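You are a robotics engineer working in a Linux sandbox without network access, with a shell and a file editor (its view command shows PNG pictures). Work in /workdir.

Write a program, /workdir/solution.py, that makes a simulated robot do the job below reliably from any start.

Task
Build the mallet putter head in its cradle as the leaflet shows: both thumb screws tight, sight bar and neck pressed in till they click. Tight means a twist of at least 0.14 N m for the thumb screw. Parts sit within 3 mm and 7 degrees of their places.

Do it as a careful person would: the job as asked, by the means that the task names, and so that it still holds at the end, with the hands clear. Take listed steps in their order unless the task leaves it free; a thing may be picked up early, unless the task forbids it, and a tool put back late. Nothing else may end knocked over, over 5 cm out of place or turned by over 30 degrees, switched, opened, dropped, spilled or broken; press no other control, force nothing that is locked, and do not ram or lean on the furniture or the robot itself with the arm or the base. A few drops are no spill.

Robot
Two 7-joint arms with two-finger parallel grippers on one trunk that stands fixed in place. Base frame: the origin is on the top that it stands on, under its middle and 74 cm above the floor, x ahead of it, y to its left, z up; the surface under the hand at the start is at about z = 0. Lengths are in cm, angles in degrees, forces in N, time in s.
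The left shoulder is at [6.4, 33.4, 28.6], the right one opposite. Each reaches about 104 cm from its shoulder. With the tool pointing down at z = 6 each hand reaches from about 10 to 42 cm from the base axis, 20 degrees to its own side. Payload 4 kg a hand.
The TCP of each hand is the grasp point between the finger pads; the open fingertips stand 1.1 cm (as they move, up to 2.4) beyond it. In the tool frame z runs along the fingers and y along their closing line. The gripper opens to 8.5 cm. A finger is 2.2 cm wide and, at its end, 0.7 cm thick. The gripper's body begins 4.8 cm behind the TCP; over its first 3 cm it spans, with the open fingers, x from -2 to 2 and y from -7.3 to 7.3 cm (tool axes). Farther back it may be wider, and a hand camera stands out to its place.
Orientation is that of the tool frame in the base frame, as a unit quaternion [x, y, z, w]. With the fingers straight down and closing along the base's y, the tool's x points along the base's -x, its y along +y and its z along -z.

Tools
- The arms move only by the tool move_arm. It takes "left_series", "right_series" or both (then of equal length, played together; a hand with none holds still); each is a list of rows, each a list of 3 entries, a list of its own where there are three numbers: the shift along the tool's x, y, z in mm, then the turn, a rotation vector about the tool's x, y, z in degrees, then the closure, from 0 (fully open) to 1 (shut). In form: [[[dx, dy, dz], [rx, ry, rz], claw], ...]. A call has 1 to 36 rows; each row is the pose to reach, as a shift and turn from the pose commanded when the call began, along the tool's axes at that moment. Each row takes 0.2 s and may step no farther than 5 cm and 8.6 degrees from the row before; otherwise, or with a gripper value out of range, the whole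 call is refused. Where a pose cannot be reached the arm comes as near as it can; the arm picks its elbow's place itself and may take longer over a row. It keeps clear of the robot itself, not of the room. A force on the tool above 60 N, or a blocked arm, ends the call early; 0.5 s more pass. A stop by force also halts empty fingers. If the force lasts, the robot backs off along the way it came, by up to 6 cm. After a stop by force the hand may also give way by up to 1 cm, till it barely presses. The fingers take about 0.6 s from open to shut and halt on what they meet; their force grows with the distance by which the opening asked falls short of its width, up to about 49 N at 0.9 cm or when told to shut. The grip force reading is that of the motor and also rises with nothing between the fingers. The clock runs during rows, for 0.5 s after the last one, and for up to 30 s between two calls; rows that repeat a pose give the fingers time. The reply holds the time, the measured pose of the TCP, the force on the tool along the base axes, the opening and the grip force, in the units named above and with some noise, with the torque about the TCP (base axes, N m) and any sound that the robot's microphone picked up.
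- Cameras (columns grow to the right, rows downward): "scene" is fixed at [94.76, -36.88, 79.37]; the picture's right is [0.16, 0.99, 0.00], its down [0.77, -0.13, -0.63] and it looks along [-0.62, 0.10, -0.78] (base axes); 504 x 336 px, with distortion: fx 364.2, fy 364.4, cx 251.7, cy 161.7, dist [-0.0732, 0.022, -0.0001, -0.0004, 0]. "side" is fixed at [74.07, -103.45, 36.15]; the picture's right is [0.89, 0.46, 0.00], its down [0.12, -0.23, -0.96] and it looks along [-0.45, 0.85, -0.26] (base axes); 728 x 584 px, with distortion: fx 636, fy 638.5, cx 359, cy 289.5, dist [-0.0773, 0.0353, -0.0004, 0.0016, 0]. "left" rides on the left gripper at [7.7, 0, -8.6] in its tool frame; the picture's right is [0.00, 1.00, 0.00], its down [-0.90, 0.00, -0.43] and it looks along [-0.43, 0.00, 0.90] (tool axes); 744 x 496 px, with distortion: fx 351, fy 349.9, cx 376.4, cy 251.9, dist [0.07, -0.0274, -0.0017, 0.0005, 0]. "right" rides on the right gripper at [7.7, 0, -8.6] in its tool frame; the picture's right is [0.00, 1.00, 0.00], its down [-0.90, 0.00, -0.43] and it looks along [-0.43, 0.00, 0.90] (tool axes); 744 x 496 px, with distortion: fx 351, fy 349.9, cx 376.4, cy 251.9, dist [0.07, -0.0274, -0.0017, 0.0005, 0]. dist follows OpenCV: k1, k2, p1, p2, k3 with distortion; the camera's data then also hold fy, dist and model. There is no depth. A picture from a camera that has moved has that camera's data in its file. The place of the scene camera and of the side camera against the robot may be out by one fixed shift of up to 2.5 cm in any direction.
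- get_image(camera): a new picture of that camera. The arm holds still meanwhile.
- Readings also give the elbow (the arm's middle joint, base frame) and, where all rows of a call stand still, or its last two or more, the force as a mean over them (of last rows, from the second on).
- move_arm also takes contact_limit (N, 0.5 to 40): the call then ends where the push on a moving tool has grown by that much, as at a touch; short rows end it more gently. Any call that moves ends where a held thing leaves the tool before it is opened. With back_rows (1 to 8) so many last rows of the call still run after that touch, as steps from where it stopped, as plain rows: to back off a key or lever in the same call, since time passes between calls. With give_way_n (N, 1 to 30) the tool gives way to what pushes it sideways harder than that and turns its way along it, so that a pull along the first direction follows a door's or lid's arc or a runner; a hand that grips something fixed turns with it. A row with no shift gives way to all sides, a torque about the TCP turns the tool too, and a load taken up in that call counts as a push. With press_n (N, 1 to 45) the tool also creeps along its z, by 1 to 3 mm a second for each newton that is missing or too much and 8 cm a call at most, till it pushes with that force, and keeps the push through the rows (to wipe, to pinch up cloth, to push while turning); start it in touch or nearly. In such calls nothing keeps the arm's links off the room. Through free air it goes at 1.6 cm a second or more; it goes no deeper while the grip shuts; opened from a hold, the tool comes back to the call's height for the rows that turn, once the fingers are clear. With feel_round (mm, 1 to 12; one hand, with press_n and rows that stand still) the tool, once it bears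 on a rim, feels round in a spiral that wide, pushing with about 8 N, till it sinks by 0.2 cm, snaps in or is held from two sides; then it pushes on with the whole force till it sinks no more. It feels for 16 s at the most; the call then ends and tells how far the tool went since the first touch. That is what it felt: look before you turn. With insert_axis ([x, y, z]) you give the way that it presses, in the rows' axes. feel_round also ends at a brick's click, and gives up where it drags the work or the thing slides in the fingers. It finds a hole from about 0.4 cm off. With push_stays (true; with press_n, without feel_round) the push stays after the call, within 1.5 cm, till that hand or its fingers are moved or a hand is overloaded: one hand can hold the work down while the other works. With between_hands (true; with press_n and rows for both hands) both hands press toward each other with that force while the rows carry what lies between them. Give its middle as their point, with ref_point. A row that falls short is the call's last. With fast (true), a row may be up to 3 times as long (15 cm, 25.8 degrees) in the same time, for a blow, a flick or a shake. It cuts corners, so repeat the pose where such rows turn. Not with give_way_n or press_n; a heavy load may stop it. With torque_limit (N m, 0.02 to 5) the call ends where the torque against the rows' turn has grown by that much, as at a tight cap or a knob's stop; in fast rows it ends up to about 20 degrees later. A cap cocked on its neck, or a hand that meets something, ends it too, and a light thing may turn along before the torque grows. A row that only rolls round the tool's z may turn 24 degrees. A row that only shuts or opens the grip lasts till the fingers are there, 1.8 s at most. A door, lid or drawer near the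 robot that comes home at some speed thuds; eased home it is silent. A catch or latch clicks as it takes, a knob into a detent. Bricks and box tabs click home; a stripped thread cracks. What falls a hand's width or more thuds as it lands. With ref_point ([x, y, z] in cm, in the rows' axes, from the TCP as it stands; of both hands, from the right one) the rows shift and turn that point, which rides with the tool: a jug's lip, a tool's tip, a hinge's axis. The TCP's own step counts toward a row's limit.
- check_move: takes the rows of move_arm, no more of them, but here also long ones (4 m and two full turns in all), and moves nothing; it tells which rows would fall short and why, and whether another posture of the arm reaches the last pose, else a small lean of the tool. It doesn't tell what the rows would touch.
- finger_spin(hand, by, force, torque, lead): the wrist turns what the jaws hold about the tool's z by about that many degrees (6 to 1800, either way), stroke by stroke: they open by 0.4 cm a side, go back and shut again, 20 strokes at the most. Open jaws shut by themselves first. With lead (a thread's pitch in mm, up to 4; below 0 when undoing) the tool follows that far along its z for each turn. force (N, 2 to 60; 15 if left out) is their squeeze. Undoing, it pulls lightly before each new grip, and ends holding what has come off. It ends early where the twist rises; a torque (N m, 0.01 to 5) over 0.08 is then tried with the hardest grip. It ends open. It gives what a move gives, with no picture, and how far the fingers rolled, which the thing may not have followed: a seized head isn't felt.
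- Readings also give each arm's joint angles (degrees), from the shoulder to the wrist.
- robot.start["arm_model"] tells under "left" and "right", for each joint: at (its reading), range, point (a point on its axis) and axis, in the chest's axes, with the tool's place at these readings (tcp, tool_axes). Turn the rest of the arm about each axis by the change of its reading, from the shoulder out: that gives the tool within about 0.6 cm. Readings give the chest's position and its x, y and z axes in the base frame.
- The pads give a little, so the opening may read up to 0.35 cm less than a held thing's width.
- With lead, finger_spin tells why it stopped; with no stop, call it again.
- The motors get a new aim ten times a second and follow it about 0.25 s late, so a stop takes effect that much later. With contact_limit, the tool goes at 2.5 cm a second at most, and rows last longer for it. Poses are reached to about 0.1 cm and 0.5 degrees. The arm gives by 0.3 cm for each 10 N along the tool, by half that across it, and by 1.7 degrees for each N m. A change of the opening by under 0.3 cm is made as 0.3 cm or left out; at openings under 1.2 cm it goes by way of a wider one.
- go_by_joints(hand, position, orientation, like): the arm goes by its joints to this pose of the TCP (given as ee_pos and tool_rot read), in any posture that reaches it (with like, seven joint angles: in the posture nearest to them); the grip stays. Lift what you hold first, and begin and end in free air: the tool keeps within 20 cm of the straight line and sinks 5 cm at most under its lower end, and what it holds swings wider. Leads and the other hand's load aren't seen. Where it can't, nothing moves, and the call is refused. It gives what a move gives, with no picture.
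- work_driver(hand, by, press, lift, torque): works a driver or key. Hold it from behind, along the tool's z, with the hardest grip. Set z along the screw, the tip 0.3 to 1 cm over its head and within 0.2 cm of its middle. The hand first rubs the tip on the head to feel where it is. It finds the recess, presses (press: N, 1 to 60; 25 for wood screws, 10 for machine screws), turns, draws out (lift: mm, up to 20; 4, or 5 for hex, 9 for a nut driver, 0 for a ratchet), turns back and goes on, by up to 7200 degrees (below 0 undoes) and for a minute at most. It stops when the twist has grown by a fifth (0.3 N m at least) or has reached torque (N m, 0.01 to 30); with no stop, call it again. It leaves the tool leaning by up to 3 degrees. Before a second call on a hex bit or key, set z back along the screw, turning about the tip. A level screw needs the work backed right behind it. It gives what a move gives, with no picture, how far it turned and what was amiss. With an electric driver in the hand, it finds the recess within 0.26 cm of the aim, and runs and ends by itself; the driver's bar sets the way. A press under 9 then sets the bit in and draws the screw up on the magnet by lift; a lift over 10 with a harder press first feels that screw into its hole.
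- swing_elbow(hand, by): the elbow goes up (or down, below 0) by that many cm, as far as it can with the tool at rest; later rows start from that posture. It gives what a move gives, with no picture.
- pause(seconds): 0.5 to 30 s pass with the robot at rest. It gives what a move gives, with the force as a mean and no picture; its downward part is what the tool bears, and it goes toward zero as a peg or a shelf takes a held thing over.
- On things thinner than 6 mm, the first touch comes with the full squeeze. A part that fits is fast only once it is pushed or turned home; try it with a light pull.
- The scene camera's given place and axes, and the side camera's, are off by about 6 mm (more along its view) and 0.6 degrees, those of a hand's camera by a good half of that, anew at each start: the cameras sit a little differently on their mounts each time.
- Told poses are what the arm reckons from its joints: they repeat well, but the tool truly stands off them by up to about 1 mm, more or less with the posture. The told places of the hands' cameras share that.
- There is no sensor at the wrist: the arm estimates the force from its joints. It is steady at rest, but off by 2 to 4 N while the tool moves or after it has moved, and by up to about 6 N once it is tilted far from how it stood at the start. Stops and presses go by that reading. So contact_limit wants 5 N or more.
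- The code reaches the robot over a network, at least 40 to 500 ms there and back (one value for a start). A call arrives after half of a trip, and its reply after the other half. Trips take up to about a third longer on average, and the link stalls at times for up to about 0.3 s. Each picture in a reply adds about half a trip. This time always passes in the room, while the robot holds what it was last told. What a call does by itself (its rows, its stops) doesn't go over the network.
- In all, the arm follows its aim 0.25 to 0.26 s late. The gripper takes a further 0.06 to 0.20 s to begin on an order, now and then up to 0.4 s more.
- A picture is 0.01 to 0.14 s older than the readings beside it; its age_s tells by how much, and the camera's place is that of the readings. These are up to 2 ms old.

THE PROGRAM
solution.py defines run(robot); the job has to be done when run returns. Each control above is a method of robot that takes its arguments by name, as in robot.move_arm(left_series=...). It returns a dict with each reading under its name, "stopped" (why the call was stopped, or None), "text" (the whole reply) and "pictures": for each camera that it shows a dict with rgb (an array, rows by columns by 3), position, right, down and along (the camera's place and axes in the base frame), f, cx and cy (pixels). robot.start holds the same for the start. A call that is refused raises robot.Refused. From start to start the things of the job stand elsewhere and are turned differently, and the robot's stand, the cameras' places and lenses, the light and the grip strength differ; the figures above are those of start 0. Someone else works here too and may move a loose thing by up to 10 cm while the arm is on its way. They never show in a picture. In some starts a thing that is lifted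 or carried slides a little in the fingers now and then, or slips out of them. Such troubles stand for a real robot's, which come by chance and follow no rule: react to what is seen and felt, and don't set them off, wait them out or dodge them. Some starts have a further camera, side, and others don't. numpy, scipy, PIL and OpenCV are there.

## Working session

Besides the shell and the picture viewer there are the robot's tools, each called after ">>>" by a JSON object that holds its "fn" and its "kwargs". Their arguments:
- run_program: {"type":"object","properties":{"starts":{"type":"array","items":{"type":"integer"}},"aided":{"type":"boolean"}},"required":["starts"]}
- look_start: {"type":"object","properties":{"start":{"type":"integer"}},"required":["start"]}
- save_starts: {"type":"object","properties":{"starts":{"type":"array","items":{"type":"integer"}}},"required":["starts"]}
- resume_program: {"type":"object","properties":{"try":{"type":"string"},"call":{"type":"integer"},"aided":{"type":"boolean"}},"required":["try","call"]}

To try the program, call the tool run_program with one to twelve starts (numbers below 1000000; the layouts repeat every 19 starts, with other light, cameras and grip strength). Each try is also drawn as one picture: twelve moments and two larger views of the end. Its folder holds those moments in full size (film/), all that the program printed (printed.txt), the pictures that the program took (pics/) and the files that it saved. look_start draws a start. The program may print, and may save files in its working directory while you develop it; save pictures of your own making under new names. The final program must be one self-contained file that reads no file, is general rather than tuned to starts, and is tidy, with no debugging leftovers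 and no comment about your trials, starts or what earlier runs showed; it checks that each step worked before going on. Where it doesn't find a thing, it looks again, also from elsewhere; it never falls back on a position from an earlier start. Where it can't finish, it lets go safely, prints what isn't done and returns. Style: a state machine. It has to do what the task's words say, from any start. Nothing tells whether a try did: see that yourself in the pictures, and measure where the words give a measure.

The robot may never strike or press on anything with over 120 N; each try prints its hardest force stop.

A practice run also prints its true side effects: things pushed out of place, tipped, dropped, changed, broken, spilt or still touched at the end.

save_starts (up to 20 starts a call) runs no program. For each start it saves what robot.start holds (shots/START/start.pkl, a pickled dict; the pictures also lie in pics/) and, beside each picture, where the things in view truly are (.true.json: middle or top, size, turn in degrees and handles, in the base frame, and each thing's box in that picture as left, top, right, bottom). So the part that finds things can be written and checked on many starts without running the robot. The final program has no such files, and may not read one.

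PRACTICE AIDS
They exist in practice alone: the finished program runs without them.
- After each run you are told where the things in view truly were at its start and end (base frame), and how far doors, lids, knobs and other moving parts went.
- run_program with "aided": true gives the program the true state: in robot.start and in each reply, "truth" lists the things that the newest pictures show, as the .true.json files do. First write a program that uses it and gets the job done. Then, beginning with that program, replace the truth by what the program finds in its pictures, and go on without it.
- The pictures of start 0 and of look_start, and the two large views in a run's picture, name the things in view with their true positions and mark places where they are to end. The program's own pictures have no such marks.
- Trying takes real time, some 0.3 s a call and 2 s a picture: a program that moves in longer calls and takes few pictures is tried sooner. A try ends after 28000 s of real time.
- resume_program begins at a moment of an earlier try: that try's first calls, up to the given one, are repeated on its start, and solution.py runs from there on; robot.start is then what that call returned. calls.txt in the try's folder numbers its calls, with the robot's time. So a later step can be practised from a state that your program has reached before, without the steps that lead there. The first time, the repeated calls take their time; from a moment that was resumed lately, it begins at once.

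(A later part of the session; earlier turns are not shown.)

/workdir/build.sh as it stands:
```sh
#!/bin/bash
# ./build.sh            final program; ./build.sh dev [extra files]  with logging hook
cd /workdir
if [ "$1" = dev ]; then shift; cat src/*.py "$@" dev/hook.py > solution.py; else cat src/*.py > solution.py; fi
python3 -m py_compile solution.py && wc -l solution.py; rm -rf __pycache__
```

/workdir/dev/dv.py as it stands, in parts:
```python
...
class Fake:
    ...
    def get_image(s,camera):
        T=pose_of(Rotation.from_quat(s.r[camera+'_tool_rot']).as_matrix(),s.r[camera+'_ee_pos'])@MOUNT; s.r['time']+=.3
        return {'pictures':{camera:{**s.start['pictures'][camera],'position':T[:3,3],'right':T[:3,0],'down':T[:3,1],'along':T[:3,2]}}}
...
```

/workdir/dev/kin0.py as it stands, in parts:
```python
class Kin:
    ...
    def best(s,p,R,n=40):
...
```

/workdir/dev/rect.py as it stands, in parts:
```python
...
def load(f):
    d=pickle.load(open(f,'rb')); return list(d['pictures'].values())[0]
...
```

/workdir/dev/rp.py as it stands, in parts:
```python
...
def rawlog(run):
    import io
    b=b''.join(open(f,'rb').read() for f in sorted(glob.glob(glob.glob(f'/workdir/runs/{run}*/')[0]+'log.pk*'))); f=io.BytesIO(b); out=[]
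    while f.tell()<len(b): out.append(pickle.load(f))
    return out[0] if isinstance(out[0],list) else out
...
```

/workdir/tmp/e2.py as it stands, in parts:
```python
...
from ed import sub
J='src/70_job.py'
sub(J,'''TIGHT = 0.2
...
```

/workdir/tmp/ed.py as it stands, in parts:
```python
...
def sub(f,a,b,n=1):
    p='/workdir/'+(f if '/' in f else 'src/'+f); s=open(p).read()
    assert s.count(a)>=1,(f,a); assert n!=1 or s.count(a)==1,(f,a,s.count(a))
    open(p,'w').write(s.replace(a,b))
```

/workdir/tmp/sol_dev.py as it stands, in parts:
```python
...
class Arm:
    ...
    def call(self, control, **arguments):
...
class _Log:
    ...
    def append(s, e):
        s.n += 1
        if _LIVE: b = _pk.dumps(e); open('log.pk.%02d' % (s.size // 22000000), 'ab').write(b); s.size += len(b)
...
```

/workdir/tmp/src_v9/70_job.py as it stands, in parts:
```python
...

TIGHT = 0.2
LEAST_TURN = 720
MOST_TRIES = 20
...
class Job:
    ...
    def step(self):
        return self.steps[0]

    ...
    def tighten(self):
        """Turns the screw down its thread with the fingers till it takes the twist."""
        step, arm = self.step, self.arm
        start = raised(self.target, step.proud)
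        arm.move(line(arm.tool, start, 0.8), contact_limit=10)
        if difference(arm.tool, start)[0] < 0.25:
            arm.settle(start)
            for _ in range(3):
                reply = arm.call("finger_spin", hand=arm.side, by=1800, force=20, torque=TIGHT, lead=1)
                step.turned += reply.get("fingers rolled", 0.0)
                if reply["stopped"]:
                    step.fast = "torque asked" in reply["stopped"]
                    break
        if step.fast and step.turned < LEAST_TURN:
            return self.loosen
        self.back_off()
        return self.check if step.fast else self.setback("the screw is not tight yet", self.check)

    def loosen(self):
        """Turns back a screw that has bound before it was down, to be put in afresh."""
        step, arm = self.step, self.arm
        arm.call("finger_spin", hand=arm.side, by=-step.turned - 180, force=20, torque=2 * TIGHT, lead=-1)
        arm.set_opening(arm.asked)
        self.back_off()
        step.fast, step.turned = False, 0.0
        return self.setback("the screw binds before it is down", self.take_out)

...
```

>>> {"fn": "resume_program", "kwargs": {"try": "024_start110", "call": 488, "aided": true}}

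```text
start 110: the program ran to its end; ended at 770 s after 55 calls; force stops 0; side effects: pt screw0 is still touched; picture: runs/030_start110/film.png
truly, at the start (base frame, cm): mallet body middle [21.3, -9.9, 1.3], turned -144.0 degrees; face insert middle [47.1, -36.4, 1.3], turned -31.0 degrees; brass weight middle [38.0, -17.5, 1.9], turned -134.0 degrees; brass weight middle [35.1, -35.7, 1.1], turned 33.0 degrees; red weight middle [34.4, -19.3, 1.9], turned 61.0 degrees; red weight middle [26.4, -17.8, 1.1], turned 127.0 degrees; crown plate middle [18.8, 20.6, 0.4], turned 120.0 degrees; thumb screw middle [17.5, -22.8, 1.0], turned 158.0 degrees; thumb screw middle [38.5, -30.5, 1.0], turned -90.0 degrees; sight bar middle [42.7, -23.5, 2.1], turned 161.0 degrees; putter neck middle [55.3, -28.7, 1.1], turned 148.0 degrees; leaflet middle [58.8, -4.0, 13.3], turned -52.0 degrees; parts block middle [49.3, -42.4, 0.7], turned -31.0 degrees
truly, at the end (base frame, cm): mallet body middle [35.8, -20.9, 2.1], turned -47.0 degrees; face insert middle [32.3, -24.0, 2.3], turned -47.0 degrees; brass weight middle [31.6, -19.1, 2.3], turned -133.0 degrees; brass weight middle [37.3, -25.1, 2.3], turned 34.0 degrees; red weight middle [39.9, -21.2, 2.3], turned 54.0 degrees; red weight middle [35.7, -16.7, 2.3], turned 122.0 degrees; crown plate middle [36.0, -20.6, 3.0], turned -47.0 degrees; thumb screw middle [38.4, -22.9, 3.3], turned 143.0 degrees; thumb screw middle [33.9, -18.1, 3.5], turned 87.0 degrees; sight bar middle [33.1, -2.7, 0.5], turned -180.0 degrees; putter neck middle [55.3, -28.7, 1.1], turned 148.0 degrees; parts block middle [49.3, -42.4, 0.7], turned -31.0 degrees; leaflet middle [58.8, -4.0, 13.3], turned -52.0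 degrees; ferrules carton middle [33.2, 40.3, 2.8], turned -48.0 degrees; crown rest middle [13.0, 5.2, 0.5], turned -45.0 degrees; lead tape carton middle [21.9, 50.2, 2.8], turned -41.0 degrees
115.0 None [-45.0, -177.0]
[-45.0, -180.0] -0.09; [-45.0, 178.0] 0.02; [-45.0, 176.0] -0.09; [-45.0, 173.0] 0.07; [-45.0, 171.0] 0.06; [-45.0, 168.0] 0.00; [-46.0, 165.0] -0.09; [-46.0, 163.0] 0.18; [-46.0, 161.0] 0.17; [-46.0, 159.0] 0.12; [-46.0, 157.0] 0.08; [-46.0, 156.0] 0.14; [-46.0, 154.0] 0.24; [-46.0, 153.0] 0.14; [-46.0, 152.0] 0.32; [-46.0, 150.0] 0.36; [-46.0, 149.0] 0.32; [-46.0, 147.0] 0.33; [-47.0, 145.0] 0.39; [-47.0, 144.0] 0.38; [-47.0, 144.0] 0.29; [-47.0, 144.0] 0.26; [-47.0, 143.0] 0.33; [-47.0, 143.0] 0.26; [-47.0, 143.0] 0.01; [-47.0, 143.0] 0.05
```

```bash
cd /workdir && cat > solution.py <<'EOF'
def run(robot):
    def yaws():
        r = robot.get_image(camera='right')
        return [t['yaw'] for t in r['truth'] if t['name'] == 'mallet body' or t['name'] == 'thumb screw' and t['centre'][2] < 3.4]
    for by, tq in ((1800, 0.2), (30, 0.3), (30, 0.3)):
        r = robot.finger_spin(hand='right', by=by, force=20, torque=tq, lead=1)
        print(r['fingers rolled'], r['strokes'], r['stopped'], r['right_opening'], yaws())
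EOF
cat > tmp/s5.py <<'EOF'
import sys,glob,pickle; 
for d in sorted(glob.glob('runs/02[034]_*')+glob.glob('runs/014*')):
    try:
        f=open(d+'/log.pk.00','rb'); m=0
        try:
            while 1:
                e=pickle.load(f)
                m=max(m,e[2]['right_finger_force'],e[2]['left_finger_force'])
        except Exception: pass
        if m: print(m,end=' ')
    except Exception: pass
EOF
python3 tmp/s5.py
```

```text
0.2 0.1 0.2 0.1 0.1 0.1 0.2 0.1 0.1 0.2 0.1 0.1 0.1 0.1 0.1 0.2 
```

>>> {"fn": "resume_program", "kwargs": {"try": "024_start110", "call": 488, "aided": true}}

```text
start 110: the program ran to its end; ended at 754 s after 6 calls; force stops 0; side effects: none; picture: runs/031_start110/film.png
truly, at the start (base frame, cm): mallet body middle [21.3, -9.9, 1.3], turned -144.0 degrees; face insert middle [47.1, -36.4, 1.3], turned -31.0 degrees; brass weight middle [38.0, -17.5, 1.9], turned -134.0 degrees; brass weight middle [35.1, -35.7, 1.1], turned 33.0 degrees; red weight middle [34.4, -19.3, 1.9], turned 61.0 degrees; red weight middle [26.4, -17.8, 1.1], turned 127.0 degrees; crown plate middle [18.8, 20.6, 0.4], turned 120.0 degrees; thumb screw middle [17.5, -22.8, 1.0], turned 158.0 degrees; thumb screw middle [38.5, -30.5, 1.0], turned -90.0 degrees; sight bar middle [42.7, -23.5, 2.1], turned 161.0 degrees; putter neck middle [55.3, -28.7, 1.1], turned 148.0 degrees; leaflet middle [58.8, -4.0, 13.3], turned -52.0 degrees; parts block middle [49.3, -42.4, 0.7], turned -31.0 degrees
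truly, at the end (base frame, cm): mallet body middle [35.7, -20.9, 2.1], turned -45.0 degrees; face insert middle [32.4, -24.3, 2.3], turned -45.0 degrees; brass weight middle [31.5, -19.4, 2.3], turned -129.0 degrees; brass weight middle [37.3, -25.1, 2.3], turned 36.0 degrees; red weight middle [39.8, -21.1, 2.3], turned 57.0 degrees; red weight middle [35.5, -16.8, 2.3], turned 124.0 degrees; crown plate middle [35.9, -20.6, 3.0], turned -45.0 degrees; thumb screw middle [38.4, -22.9, 3.3], turned 147.0 degrees; thumb screw middle [33.7, -18.3, 3.5], turned 90.0 degrees; sight bar middle [33.1, -2.7, 0.5], turned -180.0 degrees; putter neck middle [55.3, -28.7, 1.1], turned 148.0 degrees; parts block middle [49.3, -42.4, 0.7], turned -31.0 degrees; leaflet middle [58.8, -4.0, 13.3], turned -52.0 degrees; ferrules carton middle [33.2, 40.3, 2.8], turned -48.0 degrees; crown rest middle [13.0, 5.2, 0.5], turned -45.0 degrees; lead tape carton middle [21.9, 50.2, 2.8], turned -41.0 degrees
143.0 3 the twist at the wrist rose to the torque asked for 2.92 [-45.0, 154.0]
11.0 2 the twist at the wrist rose to the torque asked for 2.92 [-44.0, 148.0]
7.0 2 the twist at the wrist rose to the torque asked for 2.92 [-45.0, 147.0]
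```

```bash
cd /workdir && sed -i "s/e\[2\]\['right_finger_force'\],e\[2\]\['left_finger_force'\]/e[2].get('right_finger_force',0)/" tmp/s5.py && python3 tmp/s5.py; cat > tmp/e4.py <<'EOF'
import sys; sys.path.insert(0,'tmp')
from ed import sub
J='src/70_job.py'
sub(J,'''TIGHT = 0.2
''','''TIGHT, NIP = 0.2, 0.3
''')
sub(J,'''        """Turns the screw down its thread with the fingers till it takes the twist."""
''','''        """Turns the screw down its thread with the fingers till it takes the twist, and nips it up
        a little more, since the twist is felt only roughly."""
''')
sub(J,'''            return self.loosen
''','''            return self.loosen
        if step.fast:
            arm.call("finger_spin", hand=arm.side, by=30, force=20, torque=NIP, lead=1)
''')
sub(J,'torque=2 * TIGHT','torque=2 * TIGHT')
EOF
python3 tmp/e4.py && ./build.sh dev
```

```text
0.2 49.3 47.7 47.9 0.2 38.1 44.0 38.1 0.2 37.3 49.3 45.1 44.2 44.3 46.4 49.5 2695 solution.py
```

>>> {"fn": "run_program", "kwargs": {"starts": [111,112,113,114,115,116,117,118,119]}}

```text
start 111: the program ran to its end; ended at 1782 s after 847 calls; force stops 0; side effects: none; picture: runs/032_start111/film.png
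truly, at the start (base frame, cm): mallet body middle [16.5, -2.7, 1.3], turned 65.0 degrees; face insert middle [43.8, -24.1, 1.3], turned -45.0 degrees; brass weight middle [33.2, -22.3, 0.9], turned -37.0 degrees; brass weight middle [23.3, -13.4, 1.9], turned -154.0 degrees; red weight middle [27.9, -26.2, 1.1], turned -65.0 degrees; red weight middle [49.9, -22.2, 1.1], turned -128.0 degrees; crown plate middle [27.3, 16.6, 0.4], turned 137.0 degrees; thumb screw middle [34.9, -38.6, 1.0], turned -82.0 degrees; thumb screw middle [46.6, -12.9, 1.0], turned -20.0 degrees; sight bar middle [36.8, -14.7, 2.1], turned 149.0 degrees; putter neck middle [31.6, -0.7, 1.1], turned 164.0 degrees; leaflet middle [53.3, -0.5, 13.3], turned -45.0 degrees; parts block middle [44.5, -30.4, 0.7], turned -45.0 degrees
truly, at the end (base frame, cm): mallet body middle [28.6, -13.8, 2.1], turned -45.0 degrees; face insert middle [25.3, -17.1, 2.3], turned -45.0 degrees; brass weight middle [30.2, -18.0, 2.3], turned 16.0 degrees; brass weight middle [24.4, -12.2, 2.3], turned -149.0 degrees; red weight middle [28.3, -9.6, 2.3], turned -67.0 degrees; red weight middle [32.7, -13.9, 2.3], turned -124.0 degrees; crown plate middle [28.8, -13.5, 3.0], turned -45.0 degrees; thumb screw middle [26.6, -11.1, 3.3], turned -92.0 degrees; thumb screw middle [31.2, -15.7, 3.3], turned 71.0 degrees; sight bar middle [28.8, -13.5, 3.1], turned 136.0 degrees; putter neck middle [28.6, -20.0, 5.6], turned -43.0 degrees; leaflet middle [53.3, -0.5, 13.3], turned -45.0 degrees; parts block middle [44.6, -30.4, 0.7], turned -45.0 degrees; ferrules carton middle [26.2, 47.4, 2.8], turned -48.0 degrees; crown rest middle [5.9, 12.3, 0.5], turned -45.0 degrees
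10 setbacks: no grip found for the brass weight | no grip found for the brass weight | the brass weight is not where it was seen | no grip found for the brass weight | the jaws have shut to 0.00 cm, but not on the thumb screw as | the thumb screw is not where it was seen 
 The putter head is built.
calls 847 peak MB 378

start 112: the program ran to its end; ended at 1515 s after 718 calls; force stops 0; side effects: none; picture: runs/032_start112/film.png
truly, at the start (base frame, cm): mallet body middle [11.9, 2.8, 1.3], turned 96.0 degrees; face insert middle [33.3, -27.2, 1.3], turned -88.0 degrees; brass weight middle [20.1, -15.5, 1.1], turned -139.0 degrees; brass weight middle [43.9, -33.9, 1.1], turned 139.0 degrees; red weight middle [40.7, -42.8, 1.1], turned -21.0 degrees; red weight middle [34.6, -0.9, 0.9], turned -81.0 degrees; crown plate middle [23.8, 25.2, 1.0], turned -170.0 degrees; thumb screw middle [41.2, -11.6, 1.0], turned 109.0 degrees; thumb screw middle [38.7, -18.4, 1.0], turned -97.0 degrees; sight bar middle [17.5, -38.0, 0.5], turned 141.0 degrees; putter neck middle [11.8, -13.5, 1.1], turned 163.0 degrees; leaflet middle [55.6, -3.3, 13.3], turned -95.0 degrees; masking tape middle [70.0, -53.0, 1.3], turned -90.0 degrees; crown rest middle [32.9, 24.5, 0.5], turned -90.0 degrees; mug middle [58.0, -73.0, 4.8], turned -50.0 degrees; parts block middle [29.4, -32.3, 0.7], turned -88.0 degrees
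truly, at the end (base frame, cm): mallet body middle [30.5, -10.0, 2.1], turned -90.0 degrees; face insert middle [25.8, -10.1, 2.3], turned -90.0 degrees; brass weight middle [28.7, -14.2, 2.3], turned -162.0 degrees; brass weight middle [28.7, -6.0, 2.3], turned 137.0 degrees; red weight middle [33.2, -6.9, 2.3], turned -24.0 degrees; red weight middle [33.3, -13.1, 2.3], turned 175.0 degrees; crown plate middle [30.9, -10.0, 3.0], turned -90.0 degrees; thumb screw middle [31.0, -13.3, 3.3], turned 95.0 degrees; thumb screw middle [30.9, -6.7, 3.3], turned -100.0 degrees; sight bar middle [30.9, -10.0, 3.1], turned -91.0 degrees; putter neck middle [26.2, -14.5, 5.6], turned -89.0 degrees; parts block middle [29.4, -32.3, 0.7], turned -88.0 degrees; crown rest middle [32.9, 24.5, 0.5], turned -90.0 degrees
2 setbacks: the brass weight slipped out of the fingers | the brass weight slipped out of the fingers 
 The putter head is built.
calls 718 peak MB 333

start 113: the program ran to its end; ended at 1030 s after 680 calls; force stops 0; side effects: none; picture: runs/032_start113/film.png
truly, at the start (base frame, cm): mallet body middle [18.7, 2.6, 1.3], turned 15.0 degrees; face insert middle [29.3, -38.7, 1.3], turned -100.0 degrees; brass weight middle [35.1, -20.3, 1.1], turned 135.0 degrees; brass weight middle [36.2, -40.1, 1.1], turned 31.0 degrees; red weight middle [21.0, -24.6, 1.1], turned -145.0 degrees; red weight middle [24.2, -17.9, 1.9], turned 24.0 degrees; crown plate middle [7.4, 18.1, 0.4], turned -46.0 degrees; thumb screw middle [35.7, -5.7, 1.0], turned 175.0 degrees; thumb screw middle [37.2, -30.1, 1.0], turned -35.0 degrees; sight bar middle [11.7, -12.6, 0.5], turned 41.0 degrees; putter neck middle [32.6, -26.2, 1.1], turned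 170.0 degrees; leaflet middle [52.3, -17.2, 13.3], turned -94.0 degrees; crown rest middle [27.9, 19.5, 0.5], turned -90.0 degrees; masking tape middle [65.0, -58.0, 1.3], turned -90.0 degrees; mug middle [53.0, -78.0, 4.8], turned -50.0 degrees; parts block middle [24.5, -42.9, 0.7], turned -100.0 degrees
truly, at the end (base frame, cm): mallet body middle [25.5, -15.1, 2.1], turned -90.0 degrees; face insert middle [20.9, -15.1, 2.3], turned -90.0 degrees; brass weight middle [23.8, -11.0, 2.3], turned 128.0 degrees; brass weight middle [23.8, -19.2, 2.3], turned 34.0 degrees; red weight middle [28.4, -12.0, 2.3], turned -139.0 degrees; red weight middle [28.4, -18.2, 2.3], turned 33.0 degrees; crown plate middle [26.0, -15.1, 3.0], turned -90.0 degrees; thumb screw middle [26.1, -18.4, 3.3], turned 166.0 degrees; thumb screw middle [26.0, -11.8, 3.3], turned -14.0 degrees; sight bar middle [25.9, -15.1, 3.1], turned 90.0 degrees; putter neck middle [21.2, -19.5, 5.6], turned -90.0 degrees; parts block middle [24.5, -42.9, 0.7], turned -100.0 degrees; crown rest middle [27.9, 19.5, 0.5], turned -90.0 degrees
3 setbacks: the brass weight slipped out of the fingers | the brass weight is not in its seat | the putter neck slipped out of the fingers 
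 The putter head is built.
calls 680 peak MB 331

start 114: the program ran to its end; ended at 1109 s after 649 calls; force stops 0; side effects: none; picture: runs/032_start114/film.png
truly, at the start (base frame, cm): mallet body middle [18.6, -18.5, 1.3], turned 90.0 degrees; face insert middle [48.1, -28.7, 1.3], turned -45.0 degrees; brass weight middle [34.7, -22.2, 1.9], turned 34.0 degrees; brass weight middle [29.2, -23.6, 2.7], turned 97.0 degrees; red weight middle [67.2, -38.6, 1.1], turned 92.0 degrees; red weight middle [38.9, -12.2, 1.1], turned -117.0 degrees; crown plate middle [25.8, 9.2, 1.2], turned 137.0 degrees; thumb screw middle [34.8, -31.6, 1.0], turned -32.0 degrees; thumb screw middle [31.7, -37.8, 1.0], turned -50.0 degrees; sight bar middle [34.7, -52.6, 0.5], turned 68.0 degrees; putter neck middle [23.3, -38.2, 1.1], turned 163.0 degrees; leaflet middle [61.2, -6.2, 13.3], turned -32.0 degrees; parts block middle [48.9, -35.1, 0.7], turned -45.0 degrees; crown rest middle [22.0, 5.0, 0.5], turned -59.0 degrees
truly, at the end (base frame, cm): mallet body middle [35.7, -20.9, 2.1], turned -45.0 degrees; face insert middle [32.4, -24.3, 2.3], turned -45.0 degrees; brass weight middle [31.5, -19.4, 2.3], turned 31.0 degrees; brass weight middle [37.4, -25.1, 2.3], turned 101.0 degrees; red weight middle [39.9, -21.1, 2.3], turned 89.0 degrees; red weight middle [35.5, -16.8, 2.3], turned -118.0 degrees; crown plate middle [36.0, -20.7, 3.0], turned -44.0 degrees; thumb screw middle [38.4, -22.9, 3.3], turned -99.0 degrees; thumb screw middle [33.7, -18.3, 3.3], turned -65.0 degrees; sight bar middle [36.0, -20.6, 3.1], turned 136.0 degrees; putter neck middle [35.8, -27.1, 5.6], turned -43.0 degrees; ferrules carton middle [33.2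, 40.3, 2.8], turned -48.0 degrees; crown rest middle [22.0, 5.0, 0.5], turned -59.0 degrees; parts block middle [48.8, -35.0, 0.7], turned -45.0 degrees; lead tape carton middle [21.9, 50.2, 2.8], turned -41.0 degrees
0 setbacks:  
 The putter head is built.
calls 649 peak MB 360

start 115: the program ran to its end; ended at 1133 s after 675 calls; force stops 0; side effects: none; picture: runs/032_start115/film.png
truly, at the start (base frame, cm): mallet body middle [30.7, 15.5, 1.3], turned -97.0 degrees; face insert middle [29.6, -20.6, 1.3], turned -91.0 degrees; brass weight middle [13.2, -15.0, 1.1], turned -172.0 degrees; brass weight middle [26.7, -8.8, 1.7], turned 14.0 degrees; red weight middle [35.2, -21.2, 1.1], turned -132.0 degrees; red weight middle [20.5, -10.6, 2.7], turned 93.0 degrees; crown plate middle [37.8, 38.7, 0.4], turned -127.0 degrees; thumb screw middle [13.9, 8.8, 1.0], turned -89.0 degrees; thumb screw middle [37.0, -8.7, 1.0], turned 134.0 degrees; sight bar middle [32.5, -42.3, 0.5], turned -169.0 degrees; putter neck middle [6.8, -14.9, 1.1], turned -21.0 degrees; leaflet middle [52.8, 2.4, 13.3], turned -82.0 degrees; crown rest middle [27.9, 29.5, 0.5], turned -90.0 degrees; parts block middle [25.5, -25.6, 0.7], turned -91.0 degrees; ferrules carton middle [67.0, 40.0, 2.8], turned -93.0 degrees
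truly, at the end (base frame, cm): mallet body middle [25.5, -5.0, 2.1], turned -90.0 degrees; face insert middle [20.7, -5.1, 2.3], turned -90.0 degrees; brass weight middle [23.6, -1.0, 2.3], turned -168.0 degrees; brass weight middle [23.7, -9.2, 2.3], turned -104.0 degrees; red weight middle [28.3, -8.1, 2.3], turned -131.0 degrees; red weight middle [28.2, -1.9, 2.3], turned 92.0 degrees; crown plate middle [25.8, -5.1, 3.0], turned -90.0 degrees; thumb screw middle [26.0, -8.3, 3.3], turned -130.0 degrees; thumb screw middle [25.9, -1.7, 3.3], turned 131.0 degrees; sight bar middle [25.9, -5.0, 3.1], turned -91.0 degrees; putter neck middle [21.1, -9.5, 5.6], turned -90.0 degrees; crown rest middle [27.9, 29.5, 0.5], turned -90.0 degrees; parts block middle [25.5, -25.5, 0.7], turned -91.0 degrees; mug middle [53.0, -68.0, 4.8], turned -50.0 degrees
0 setbacks:  
 The putter head is built.
calls 675 peak MB 340

start 116: the program ran to its end; ended at 1007 s after 527 calls; force stops 0; side effects: none; picture: runs/032_start116/film.png
truly, at the start (base frame, cm): mallet body middle [14.5, -12.7, 1.3], turned -121.0 degrees; face insert middle [32.4, -42.1, 1.3], turned -87.0 degrees; brass weight middle [27.8, -10.2, 1.1], turned 24.0 degrees; brass weight middle [18.7, -43.5, 1.1], turned 75.0 degrees; red weight middle [36.7, -30.0, 1.1], turned 86.0 degrees; red weight middle [18.6, -25.7, 1.1], turned -71.0 degrees; crown plate middle [34.1, 24.1, 1.0], turned 151.0 degrees; thumb screw middle [36.6, -33.9, 1.0], turned -1.0 degrees; thumb screw middle [38.5, -9.8, 1.0], turned 149.0 degrees; sight bar middle [26.7, -25.2, 2.1], turned 11.0 degrees; putter neck middle [40.0, -21.3, 1.1], turned 139.0 degrees; leaflet middle [56.4, -22.6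, 13.3], turned -95.0 degrees; parts block middle [28.6, -47.2, 0.7], turned -87.0 degrees; crown rest middle [32.9, 14.5, 0.5], turned -90.0 degrees; ferrules carton middle [72.0, 25.0, 2.8], turned -93.0 degrees; masking tape middle [70.0, -63.0, 1.3], turned -90.0 degrees
truly, at the end (base frame, cm): mallet body middle [30.6, -20.1, 2.1], turned -90.0 degrees; face insert middle [25.9, -20.1, 2.3], turned 90.0 degrees; brass weight middle [28.7, -16.0, 2.3], turned 54.0 degrees; brass weight middle [28.8, -24.2, 2.3], turned 123.0 degrees; red weight middle [33.4, -23.1, 2.3], turned 80.0 degrees; red weight middle [33.3, -17.0, 2.3], turned -75.0 degrees; crown plate middle [31.0, -20.1, 3.0], turned -89.0 degrees; thumb screw middle [31.1, -23.4, 3.3], turned -8.0 degrees; thumb screw middle [31.1, -16.8, 3.3], turned 102.0 degrees; sight bar middle [31.0, -20.1, 3.1], turned -89.0 degrees; putter neck middle [26.2, -24.5, 5.6], turned -89.0 degrees; parts block middle [28.6, -47.2, 0.7], turned -87.0 degrees; leaflet middle [56.4, -22.6, 13.3], turned -95.0 degrees
0 setbacks:  
 The putter head is built.
calls 527 peak MB 337

start 117: the program ran to its end; ended at 1153 s after 633 calls; force stops 0; side effects: none; picture: runs/032_start117/film.png
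truly, at the start (base frame, cm): mallet body middle [21.9, 2.7, 1.3], turned 111.0 degrees; face insert middle [38.1, -32.8, 1.3], turned -101.0 degrees; brass weight middle [25.0, -12.3, 2.7], turned -99.0 degrees; brass weight middle [38.7, -18.0, 1.1], turned -29.0 degrees; red weight middle [16.0, -38.0, 1.1], turned -138.0 degrees; red weight middle [19.4, -8.5, 1.1], turned -117.0 degrees; crown plate middle [39.2, 38.4, 0.4], turned 0.0 degrees; thumb screw middle [39.6, -6.8, 1.0], turned -51.0 degrees; thumb screw middle [32.7, -18.7, 0.8], turned -5.0 degrees; sight bar middle [27.0, -18.7, 1.4], turned -115.0 degrees; putter neck middle [9.3, -15.2, 1.1], turned -46.0 degrees; parts block middle [33.2, -36.9, 0.7], turned -101.0 degrees; leaflet middle [56.4, -20.7, 13.3], turned -90.0 degrees; masking tape middle [70.0, -53.0, 1.3], turned -90.0 degrees; crown rest middle [32.9, 24.5, 0.5], turned -90.0 degrees; mug middle [58.0, -73.0, 4.8], turned -50.0 degrees
truly, at the end (base frame, cm): mallet body middle [30.5, -10.1, 2.1], turned -90.0 degrees; face insert middle [25.8, -10.1, 2.3], turned -90.0 degrees; brass weight middle [28.7, -14.2, 2.3], turned -100.0 degrees; brass weight middle [28.7, -6.0, 2.3], turned -35.0 degrees; red weight middle [33.3, -13.2, 2.3], turned -135.0 degrees; red weight middle [33.3, -7.0, 2.3], turned -124.0 degrees; crown plate middle [30.9, -10.1, 3.0], turned -90.0 degrees; thumb screw middle [31.0, -6.8, 3.3], turned -58.0 degrees; thumb screw middle [31.0, -13.4, 3.3], turned -23.0 degrees; sight bar middle [30.9, -10.1, 3.1], turned -90.0 degrees; putter neck middle [26.1, -14.5, 5.6], turned -91.0 degrees; parts block middle [33.2, -37.0, 0.7], turned -101.0 degrees; crown rest middle [32.9, 24.5, 0.5], turned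 -90.0 degrees
0 setbacks:  
 The putter head is built.
calls 633 peak MB 407

start 118: the program ran to its end; ended at 811 s after 498 calls; force stops 0; side effects: none; picture: runs/032_start118/film.png
truly, at the start (base frame, cm): mallet body middle [13.7, -17.8, 1.3], turned -96.0 degrees; face insert middle [54.1, -32.4, 1.3], turned -54.0 degrees; brass weight middle [25.0, -5.7, 1.1], turned 156.0 degrees; brass weight middle [65.8, -35.8, 1.1], turned 149.0 degrees; red weight middle [51.4, -53.4, 1.1], turned -162.0 degrees; red weight middle [40.1, -40.1, 1.1], turned -14.0 degrees; crown plate middle [14.6, 14.5, 1.1], turned 99.0 degrees; thumb screw middle [31.6, -9.1, 1.0], turned 106.0 degrees; thumb screw middle [28.8, -25.9, 1.0], turned -66.0 degrees; sight bar middle [33.8, -37.7, 0.5], turned -31.0 degrees; putter neck middle [21.2, -29.4, 1.1], turned 25.0 degrees; leaflet middle [51.8, -2.8, 13.3], turned -49.0 degrees; parts block middle [53.9, -38.8, 0.7], turned -54.0 degrees
truly, at the end (base frame, cm): mallet body middle [35.8, -20.9, 2.1], turned -45.0 degrees; face insert middle [32.5, -24.3, 2.3], turned -45.0 degrees; brass weight middle [31.6, -19.4, 2.3], turned 150.0 degrees; brass weight middle [37.4, -25.1, 2.3], turned 158.0 degrees; red weight middle [40.0, -21.1, 2.3], turned -169.0 degrees; red weight middle [35.5, -16.8, 2.3], turned -11.0 degrees; crown plate middle [36.1, -20.7, 3.0], turned -45.0 degrees; thumb screw middle [38.4, -22.9, 3.3], turned 87.0 degrees; thumb screw middle [33.8, -18.3, 3.3], turned -76.0 degrees; sight bar middle [36.0, -20.7, 3.1], turned -45.0 degrees; putter neck middle [35.8, -27.1, 5.6], turned -45.0 degrees; ferrules carton middle [33.2, 40.3, 2.8], turned -48.0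 degrees; crown rest middle [13.0, 5.2, 0.5], turned -45.0 degrees; leaflet middle [51.8, -2.8, 13.3], turned -49.0 degrees; parts block middle [53.9, -38.8, 0.7], turned -54.0 degrees; lead tape carton middle [21.9, 50.2, 2.8], turned -41.0 degrees
0 setbacks:  
 The putter head is built.
calls 498 peak MB 341

start 119: the program ran to its end; ended at 839 s after 539 calls; force stops 0; side effects: none; picture: runs/032_start119/film.png
truly, at the start (base frame, cm): mallet body middle [17.1, -4.3, 1.3], turned 57.0 degrees; face insert middle [46.0, -26.6, 1.3], turned -39.0 degrees; brass weight middle [53.6, -21.4, 1.1], turned 22.0 degrees; brass weight middle [55.6, -26.5, 1.1], turned -94.0 degrees; red weight middle [44.2, -46.6, 1.1], turned 22.0 degrees; red weight middle [42.6, -14.6, 1.1], turned 121.0 degrees; crown plate middle [0.4, 19.1, 1.2], turned 0.0 degrees; thumb screw middle [30.0, -1.7, 1.0], turned 70.0 degrees; thumb screw middle [39.7, -22.3, 1.0], turned 130.0 degrees; sight bar middle [29.3, -38.3, 0.5], turned -157.0 degrees; putter neck middle [53.2, -33.6, 4.3], turned -39.0 degrees; leaflet middle [41.5, 6.5, 13.3], turned -43.0 degrees; parts block middle [47.4, -32.9, 0.7], turned -39.0 degrees; crown rest middle [6.5, 16.4, 0.5], turned -83.0 degrees
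truly, at the end (base frame, cm): mallet body middle [28.7, -13.8, 2.1], turned -44.0 degrees; face insert middle [25.4, -17.1, 2.3], turned -44.0 degrees; brass weight middle [24.6, -12.2, 2.3], turned 32.0 degrees; brass weight middle [30.4, -17.9, 2.3], turned -90.0 degrees; red weight middle [28.5, -9.6, 2.3], turned 14.0 degrees; red weight middle [32.9, -14.0, 2.3], turned 121.0 degrees; crown plate middle [29.0, -13.5, 3.0], turned -45.0 degrees; thumb screw middle [26.7, -11.1, 3.3], turned 57.0 degrees; thumb screw middle [39.7, -22.3, 1.0], turned 130.0 degrees; sight bar middle [29.3, -38.3, 0.5], turned -157.0 degrees; putter neck middle [53.1, -33.6, 4.3], turned -39.0 degrees; leaflet middle [41.5, 6.5, 13.3], turned -43.0 degrees; parts block middle [47.4, -32.9, 0.7], turned -39.0 degrees; ferrules carton middle [26.2, 47.4, 2.8], turned -48.0 degrees; crown rest middle [6.3, 16.8, 0.5], turned -85.0 degrees
26 setbacks: the jaws have shut to 0.00 cm, but not on the brass weight a | the brass weight is not where it was seen | no way with the crown plate like this | the crown plate slipped out of the fingers | the fingers met something on their way down | no grip found for the crown plate 
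 Not done: right thumb screw in and tight; sight bar pressed in; neck pressed in.
calls 539 peak MB 329
```

```bash
cd /workdir && awk '/Done: red weight into the right/,0' runs/032_start119/trace.txt | sed 's/stops so far: [0-9]*//' | cut -c1-200 | grep "^>\|^DRAG\|^SEARCH\|^    [a-z].* \[\|check\|REFUSED" | uniq -c | head -60
```

```text
      1 >> Done: red weight into the right rear pocket
      1     crown plate [0.43 18.76 0.73|y-0.4 t7.7] 0.70/0.90 s14 LOOSE
      1     right w2.1 seat=True cost 3.7 n1 pick [ 56. 100.   3.  -8.  -0.  79.] place [34. 41.  5. -0.  0. 94.] [28.71 -13.67 2.52|y-45.2 t0.1]
      1    #288 check right hand would fall short: row 3, 4, 5, 6, 7 (row 3: the arm would meet the other arm; short by 2.2 cm and 2.0 degrees; another posture of the arm reaches the last pose)
      1 >> crown plate on to the body: no way with the crown plate like this
      1     cradle [28.67 -13.74 -0.05|y-45.2 t0.1] 0.58/0.81 s12 
      1     leaflet [41.85 6.32 0.00|y-42.8 t0.0] 0.00/0.00 s0 
      1     parts block [47.43 -32.89 -0.07|y-39.0 t0.0] 0.78/0.90 s17 
      1     crown plate [0.43 18.78 0.73|y-0.4 t7.6] 0.70/0.91 s0 
      1     sight bar [29.48 -38.30 -0.00|y23.6 t0.0] 0.81/0.91 s13 
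      1     thumb screw [29.96 -1.65 0.00|y-9.6 t0.0] 0.81/0.91 s15 
      1     putter neck [53.41 -32.57 0.16|y-39.9 t5.6] 0.72/0.67 s19 
      1     thumb screw [10.67 39.71 0.25|y-158.3 t57.5] 0.62/0.56 s7 
      1     mallet body [28.66 -13.70 0.75|y-45.3 t0.1] 0.80/0.58 s17 
      1     face insert [25.34 -16.99 1.15|y-45.3 t0.1] 0.91/0.28 s16 
      1     brass weight [24.49 -12.06 1.15|y-45.3 t0.1] 0.71/0.88 s16 
      1     brass weight [30.26 -17.88 1.15|y-45.3 t0.1] 0.74/0.89 s17 
      1     red weight [28.47 -9.53 1.14|y-45.3 t0.1] 0.60/0.91 s17 
      1     red weight [32.83 -13.94 1.14|y-45.3 t0.1] 0.64/0.93 s17 
      1     crown rest [6.46 16.50 -0.04|y97.4 t0.0] 0.76/0.92 s16 
      1     crown plate [0.48 18.81 0.71|y-0.9 t7.6] 0.79/0.95 s14 
      1     right w4.1 seat=True cost 4.0 n1 pick [ 51.  97.   4.  -8.  -1. 172.] place [  30.   34.    5.   -0.    0. -169.] [28.68 -13.68 2.55|y-45.3 t0.1]
      1 >> crown plate on to the body: the crown plate slipped out of the fingers
      1 SEARCH t=418
      1     missing ['crown rest']
      1     crown plate [5.14 16.62 0.07|y-22.4 t3.5] 0.34/0.70 s14 LOOSE
      1     right w2.1 seat=True cost 5.0 n1 pick [  52.   82.    3.   11.   -2. -105.] place [ 35.  27.   5.  14.   5. -72.] [28.68 -13.68 2.55|y-45.3 t0.1]
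      1 >> crown plate on to the body: the fingers met something on their way down
      1     crown plate [4.31 17.21 -0.00|y-22.0 t0.0] 0.27/0.74 s14 
      1 >> crown plate on to the body: no grip found for the crown plate
      1     crown plate [5.30 16.80 0.26|y-22.3 t2.3] 0.41/0.72 s14 LOOSE
      1     missing ['crown rest']
      1     right w4.1 seat=True cost 1.6 n1 pick [ 48.  89.   3.  -2.   0. -21.] place [30. 34.  5. -0.  0. 11.] [28.68 -13.68 2.55|y-45.3 t0.1]
      1 >> Done: crown plate on to the body
      1     thumb screw [29.93 -1.62 -0.00|y-12.4 t0.0] 0.77/0.86 s18 
      1     missing ['crown rest']
      1     right w2.0 seat=True cost 0.3 n1 pick [39. 53.  3.  0. -0. 40.] place [30. 47.  6.  0.  0. 43.] [26.73 -10.99 2.54|y-90.3 t0.1]
      1 >> Done: left thumb screw in and tight
      1 >> right thumb screw in and tight: no place from which to see the thumb screw
      1     thumb screw [10.67 39.71 0.25|y-158.3 t57.5] 0.62/0.56 s7 
      1     missing ['crown rest']
      1     cradle [28.72 -13.79 -0.07|y-44.9 t0.1] 0.58/0.81 s12 
      1     leaflet [41.85 6.32 0.00|y-42.8 t0.0] 0.00/0.00 s0 
      1     parts block [47.43 -32.89 -0.07|y-39.0 t0.0] 0.78/0.90 s17 
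      1     sight bar [29.48 -38.30 -0.00|y23.6 t0.0] 0.81/0.91 s13 
      1     putter neck [53.41 -32.57 0.16|y-39.9 t5.6] 0.72/0.67 s19 
      1     thumb screw [10.67 39.71 0.25|y-158.3 t57.5] 0.62/0.56 s7 
      1     mallet body [28.76 -13.74 0.72|y-44.8 t0.1] 0.80/0.58 s17 
      1     face insert [25.47 -17.06 1.13|y-44.8 t0.1] 0.91/0.28 s16 
      1     brass weight [24.58 -12.13 1.13|y-44.8 t0.1] 0.71/0.88 s16 
      1     brass weight [30.40 -17.91 1.12|y-44.8 t0.1] 0.74/0.89 s17 
      1     red weight [28.53 -9.57 1.12|y-44.8 t0.1] 0.60/0.91 s17 
      1     red weight [32.93 -13.94 1.12|y-44.8 t0.1] 0.64/0.93 s17 
      1     crown plate [28.82 -13.73 2.52|y-45.0 t0.0] 0.67/0.89 s17 
      1     thumb screw [26.77 -11.06 2.23|y-44.8 t0.1] 0.77/0.85 s17 
      1     missing ['crown rest']
      1 >> right thumb screw in and tight: no place from which to see the thumb screw
      1     thumb screw [10.67 39.71 0.25|y-158.3 t57.5] 0.62/0.56 s7 
      1     missing ['crown rest']
      1     cradle [28.65 -13.76 -0.05|y-45.0 t0.1] 0.58/0.81 s12 
```

```bash
cd /workdir && cat > dev/tr.sh <<'EOF'
#!/bin/bash
# tr.sh RUN FROM TO : short trace
awk "/$2/,/${3:-xxxx}/" /workdir/runs/$1/trace.txt | sed 's/stops so far: [0-9]*//' | awk '/^INSPECT/{i=1;print;next} /^[A-Z]/{i=0} !i' | cut -c1-190 | grep "^>\|^DRAG\|^SEARCH\|^INSPECT\|^    [a-z].* \[\|check\|REFUSED\|FAULT" | sed 's/  */ /g; s/^>> [a-z ]*: />> /' | uniq
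EOF
chmod +x dev/tr.sh; dev/tr.sh 032_start111 "Done: face" "Done: right thumb"; dev/tr.sh 032_start116 "Done: mallet" "Done: face"
```

```text
>> Done: face insert into its slot
 brass weight [12.19 -13.90 -0.00|y-2.5 t0.0] 0.63/0.91 s18 
 left w1.2 seat=True cost 1.3 n1 pick [ 47. -82. 4. -0. -0. -85.] place [ 49. -68. 5. -0. -0. -97.] [24.55 -12.19 1.15|y15.4 t0.0]
>> Done: brass weight into the left front pocket
 brass weight [33.96 -21.49 0.90|y58.9 t90.0] 0.53/0.85 s18 
>> no grip found for the brass weight
 brass weight [33.93 -21.49 0.90|y-124.1 t90.0] 0.66/0.81 s18 
>> no grip found for the brass weight
DRAG t=298
>> the brass weight is not where it was seen
 brass weight [33.21 -25.35 0.90|y-124.1 t90.0] 0.66/0.81 s18 
 brass weight [34.09 -21.65 0.90|y-130.2 t90.0] 0.58/0.87 s18 
>> no grip found for the brass weight
DRAG t=357
 brass weight [32.32 -25.27 0.90|y-139.6 t90.0] 0.57/0.89 s18 
 left w1.8 seat=False cost 14.3 n3 pick [ 64. -66. 3. -0. -0. 114.] place [ 47. -82. 3. 0. 0. -53.] [11.74 -13.96 0.90|y-31.0 t90.0]
 brass weight [11.81 -14.00 0.90|y138.1 t90.0] 0.55/0.92 s18 
 left w1.8 seat=False cost 9.9 n2 pick [ 36. -53. 3. -44. -8. -80.] place [ 53. -103. 3. 33. 31. -47.] [14.25 -6.55 0.00|y30.0 t0.0]
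 brass weight [14.28 -6.17 -0.00|y3.3 t0.0] 0.58/0.90 s17 
 left w1.2 seat=True cost 1.3 n1 pick [ 40. -78. 4. 0. 0. -84.] place [ 56. -64. 5. -0. -0. -100.] [30.38 -17.93 1.19|y15.3 t0.1]
>> Done: brass weight into the right front pocket
 red weight [28.09 -26.29 -0.00|y1.2 t0.0] 0.64/0.93 s18 
 left w1.2 seat=True cost 1.3 n1 pick [ 63. -70. 4. 0. -0. -94.] place [ 48. -62. 5. -0. -0. -103.] [28.48 -9.58 1.17|y15.3 t0.1]
>> Done: red weight into the left rear pocket
 red weight [49.91 -22.19 -0.00|y1.7 t0.0] 0.68/0.90 s18 
 right w1.2 seat=True cost 1.3 n1 pick [ 45. 14. 4. 0. 0. -12.] place [ 33. 35. 5. -0. 0. -35.] [32.87 -13.91 1.17|y-179.4 t0.1]
>> Done: red weight into the right rear pocket
 crown plate [27.63 16.88 -0.05|y137.3 t0.0] 0.71/0.70 s14 
 left w2.1 seat=True cost 4.5 n1 pick [ 27. -45. 3. 0. -0. 3.] place [ 51. -60. 5. -0. -0. -164.] [28.55 -13.71 2.50|y-44.3 t0.1]
>> Done: crown plate on to the body
 thumb screw [46.57 -12.84 -0.00|y0.9 t0.0] 0.77/0.79 s18 
 right w2.0 seat=True cost 0.3 n1 pick [ 45. 27. 3. 0. -0. -26.] place [ 30. 48. 6. -0. 0. -62.] [26.51 -11.06 2.50|y-14.3 t0.1]
>> the jaws have shut to 0.00 cm, but not on the thumb screw as meant
>> the thumb screw is not where it was seen
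 thumb screw [46.56 -12.84 -0.01|y-1.3 t0.0] 0.67/0.92 s18 
 thumb screw [34.87 -38.54 -0.00|y1.9 t0.0] 0.77/0.83 s18 
 right w2.0 seat=True cost 0.5 n1 pick [ 30. -11. 3. -0. -0. -2.] place [ 30. 46. 6. -0. 0. -61.] [26.51 -11.06 2.50|y165.7 t0.1]
>> Done: left thumb screw in and tight
 thumb screw [42.05 -6.85 0.36|y-9.1 t62.8] 0.65/0.66 s18 LOOSE
>> no grip found for the thumb screw
 thumb screw [42.00 -6.90 0.37|y-11.4 t62.1] 0.50/0.54 s18 LOOSE
 right w2.0 seat=True cost 4.5 n1 pick [ 49. 13. 3. 29. 14. 115.] place [ 32. 65. 6. -28. 10. 71.] [31.34 -15.68 2.55|y-44.5 t0.1]
>> the screw is not tight yet
>> the thumb screw is not in its seat
 thumb screw [30.89 -15.77 5.25|y176.9 t180.0] 0.54/0.63 s18 
 right w2.0 seat=False cost 16.4 n2 pick [ 39. -12. 5. 47. 38. 129.] place [ 45. 2. 3. -21. 22. 43.] [39.82 -42.93 0.99|y149.0 t90.0]
>> the thumb screw is not where it was seen
 thumb screw [39.82 -42.93 0.99|y135.0 t90.0] 0.61/0.71 s18 
 thumb screw [37.47 -45.27 2.04|y-179.9 t180.0] 0.66/0.88 s18 
 right w2.0 seat=False cost 16.0 n2 pick [ 34. -70. 2. 54. 26. 115.] place [ 49. -3. 3. -22. 20. 48.] [43.67 -46.43 0.99|y149.0 t90.0]
 thumb screw [44.01 -45.89 0.25|y-133.3 t57.5] 0.57/0.78 s18 
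 right w2.0 seat=True cost 2.9 n1 pick [ 38. -62. 2. 55. 18. 108.] place [31. 34. 6. 0. 0. 11.] [31.35 -15.69 2.44|y-134.1 t0.1]
>> Done: right thumb screw in and tight
>> Done: mallet body into the cradle
 face insert [32.29 -42.08 0.18|y-87.4 t0.0] 0.73/0.93 s18 
 right w0.5 seat=True cost 3.8 n1 pick [ 32. -33. 4. 12. 9. -54.] place [ 29. 47. 5. -10. 11. 43.] [25.90 -20.08 1.22|y-90.2 t0.0]
>> Done: face insert into its slot
```

```bash
cd /workdir && cat > tmp/s6.py <<'EOF'
import sys; sys.path.insert(0,'dev')
from rp import *
def crops(run,p,normal,lo,hi):
    log=rawlog(run); best=[]
    for i,(n,k,r) in enumerate(log):
        if n!='get_image' or not lo*len(log)<i<hi*len(log): continue
        pic=list(r['pictures'].values())[0]; d=np.array(pic['position'])-p; R=np.array([pic['right'],pic['down'],pic['along']]); q=R@-d
        u,v=pic['cx']+pic['f']*q[0]/q[2],pic['cy']+pic['f']*q[1]/q[2]
        if q[2]>0 and 70<u<670 and 50<v<330: best.append((d@normal/np.linalg.norm(d)**3,i,u,v,pic))
    best.sort(key=lambda b:-b[0]); out=[]
    for s,i,u,v,pic in best[:2]:
        im=cv2.imdecode(np.frombuffer(pic['rgb'],np.uint8),-1)[...,::-1]
        out.append(cv2.resize(cv2.getRectSubPix(np.ascontiguousarray(im),(130,130),(u,v)),None,fx=2.6,fy=2.6,interpolation=cv2.INTER_CUBIC))
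    return np.hstack(out)
a=crops('032_start116',np.array([25.9,-20.1,2.5]),np.array([-1,0,0]),0.4,1)
b=crops('032_start117',np.array([25.8,-10.1,2.5]),np.array([-1,0,0]),0.5,1)
c=crops('032_start116',np.array([32.4,-42.1,1.9]),np.array([-1,0,0]),0,0.25)
d=crops('032_start116',np.array([32.4,-42.1,1.9]),np.array([1,0,0]),0,0.25)
cv2.imwrite('tmp/x.png',np.vstack([np.hstack([a,b]),np.hstack([c,d])]))
EOF
python3 tmp/s6.py; awk '/Done: left thumb/,/is not in its seat/' runs/032_start111/trace.txt | sed 's/stops so far: [0-9]*//' | cut -c1-200 | grep -v "move_arm {} " | tail -48
```

```text
   #547 move_arm {'contact_limit': 15} z4.72 F [3.5, -0.6, 3.8] o 3.64  
   #548 move_arm {'contact_limit': 10} z2.74 F [2.7, -0.7, 2.3] o 3.64  
   #550 pic
   fit fit thumb screw 0.44 (-0.01 +0.00 +0.00|+0.1 -0.1 -0.1)
CARRY t=979
ALIGN t=982
   #555 pic
   follow n44 firm 25.5 slid 25.5 (-0.00 +0.00 -0.00|+0.0 +0.0 +0.0)
   fit anchor cradle 0.55 (+0.07 -0.08 -0.06|+0.0 +0.0 +0.2)
   fit anchor mallet body 0.57 (+0.00 -0.00 -0.00|+0.0 +0.0 +0.0)
    place z 6.08
LOWER t=982
   #556 move_arm {'contact_limit': 10} z7.21 F [-1.2, 1.9, -2.5] o 1.96  
   #560 move_arm {'contact_limit': 8} z6.03 F [-1.7, 2.2, -1.3] o 1.96  
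RELEASE t=990
CHECK t=993
   #565 pic
   fit anchor cradle 0.60 (-0.00 +0.06 -0.06|+0.0 +0.0 +0.1)
   fit anchor mallet body 0.67 (+0.00 -0.00 -0.00|+0.0 +0.0 +0.1)
   seat thumb screw 0.81/0.74 (+0.05 -0.05 +0.07|+0.1 +0.0 +0.0)
   seat thumb screw 0.81/0.74 (-0.02 -0.06 -0.07|+0.1 -0.0 +0.0)
   bears 0.74
FASTEN t=995
   #568 pic
   fit anchor cradle 0.56 (-0.10 -0.00 -0.01|+0.0 +0.0 +0.1)
   fit anchor mallet body 0.61 (+0.00 -0.00 -0.00|+0.0 +0.0 +0.1)
    target z 5.79
TIGHTEN t=1000
   #569 move_arm {'contact_limit': 10} z6.18 F [1.2, 1.4, 1.4] o 3.36  
   #573 finger_spin {'hand': 'right', 'by': 1800, 'force': 20, 'torque': 0.2, 'lead': 1} z6.06 F [1.6, 0.9, 0.8] o 2.95  fingers rolled: 960.0 strokes: 6
   #574 finger_spin {'hand': 'right', 'by': 1800, 'force': 20, 'torque': 0.2, 'lead': 1} z6.04 F [0.4, 1.1, 0.7] o 2.95  fingers rolled: 900.0 strokes: 6
   #575 finger_spin {'hand': 'right', 'by': 1800, 'force': 20, 'torque': 0.2, 'lead': 1} z6.23 F [1.4, 0.6, 0.5] o 2.95  fingers rolled: 900.0 strokes: 6
>> right thumb screw in and tight: the screw is not tight yet
CHECK t=1211
   #579 swing_elbow {'hand': 'right', 'by': 30} z14.00 F [1.5, -0.9, 0.2] o 8.52  
   #580 pic
   fit anchor cradle 0.58 (+0.04 +0.10 -0.03|+0.0 +0.0 -0.3)
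   fit anchor mallet body 0.63 (+0.00 -0.00 -0.00|-0.0 +0.0 +0.0)
   seat thumb screw 0.15/0.40 (+0.01 -0.01 -0.01|+0.0 +0.0 -0.0)
   seat thumb screw 0.14/0.38 (+0.00 +0.00 +0.00|+0.0 +0.0 +0.0)
   bears 0.13
   #583 pic
   fit anchor cradle 0.64 (-0.03 -0.07 +0.06|+0.0 +0.0 -0.1)
   fit anchor mallet body 0.66 (+0.02 -0.01 -0.00|+0.0 +0.0 +0.2)
   seat thumb screw 0.20/0.34 (+0.00 -0.00 -0.00|+0.0 -0.0 -0.0)
   seat thumb screw 0.24/0.43 (-0.00 -0.01 +0.01|+0.0 -0.0 +0.0)
   bears 0.23
>> right thumb screw in and tight: the thumb screw is not in its seat
```

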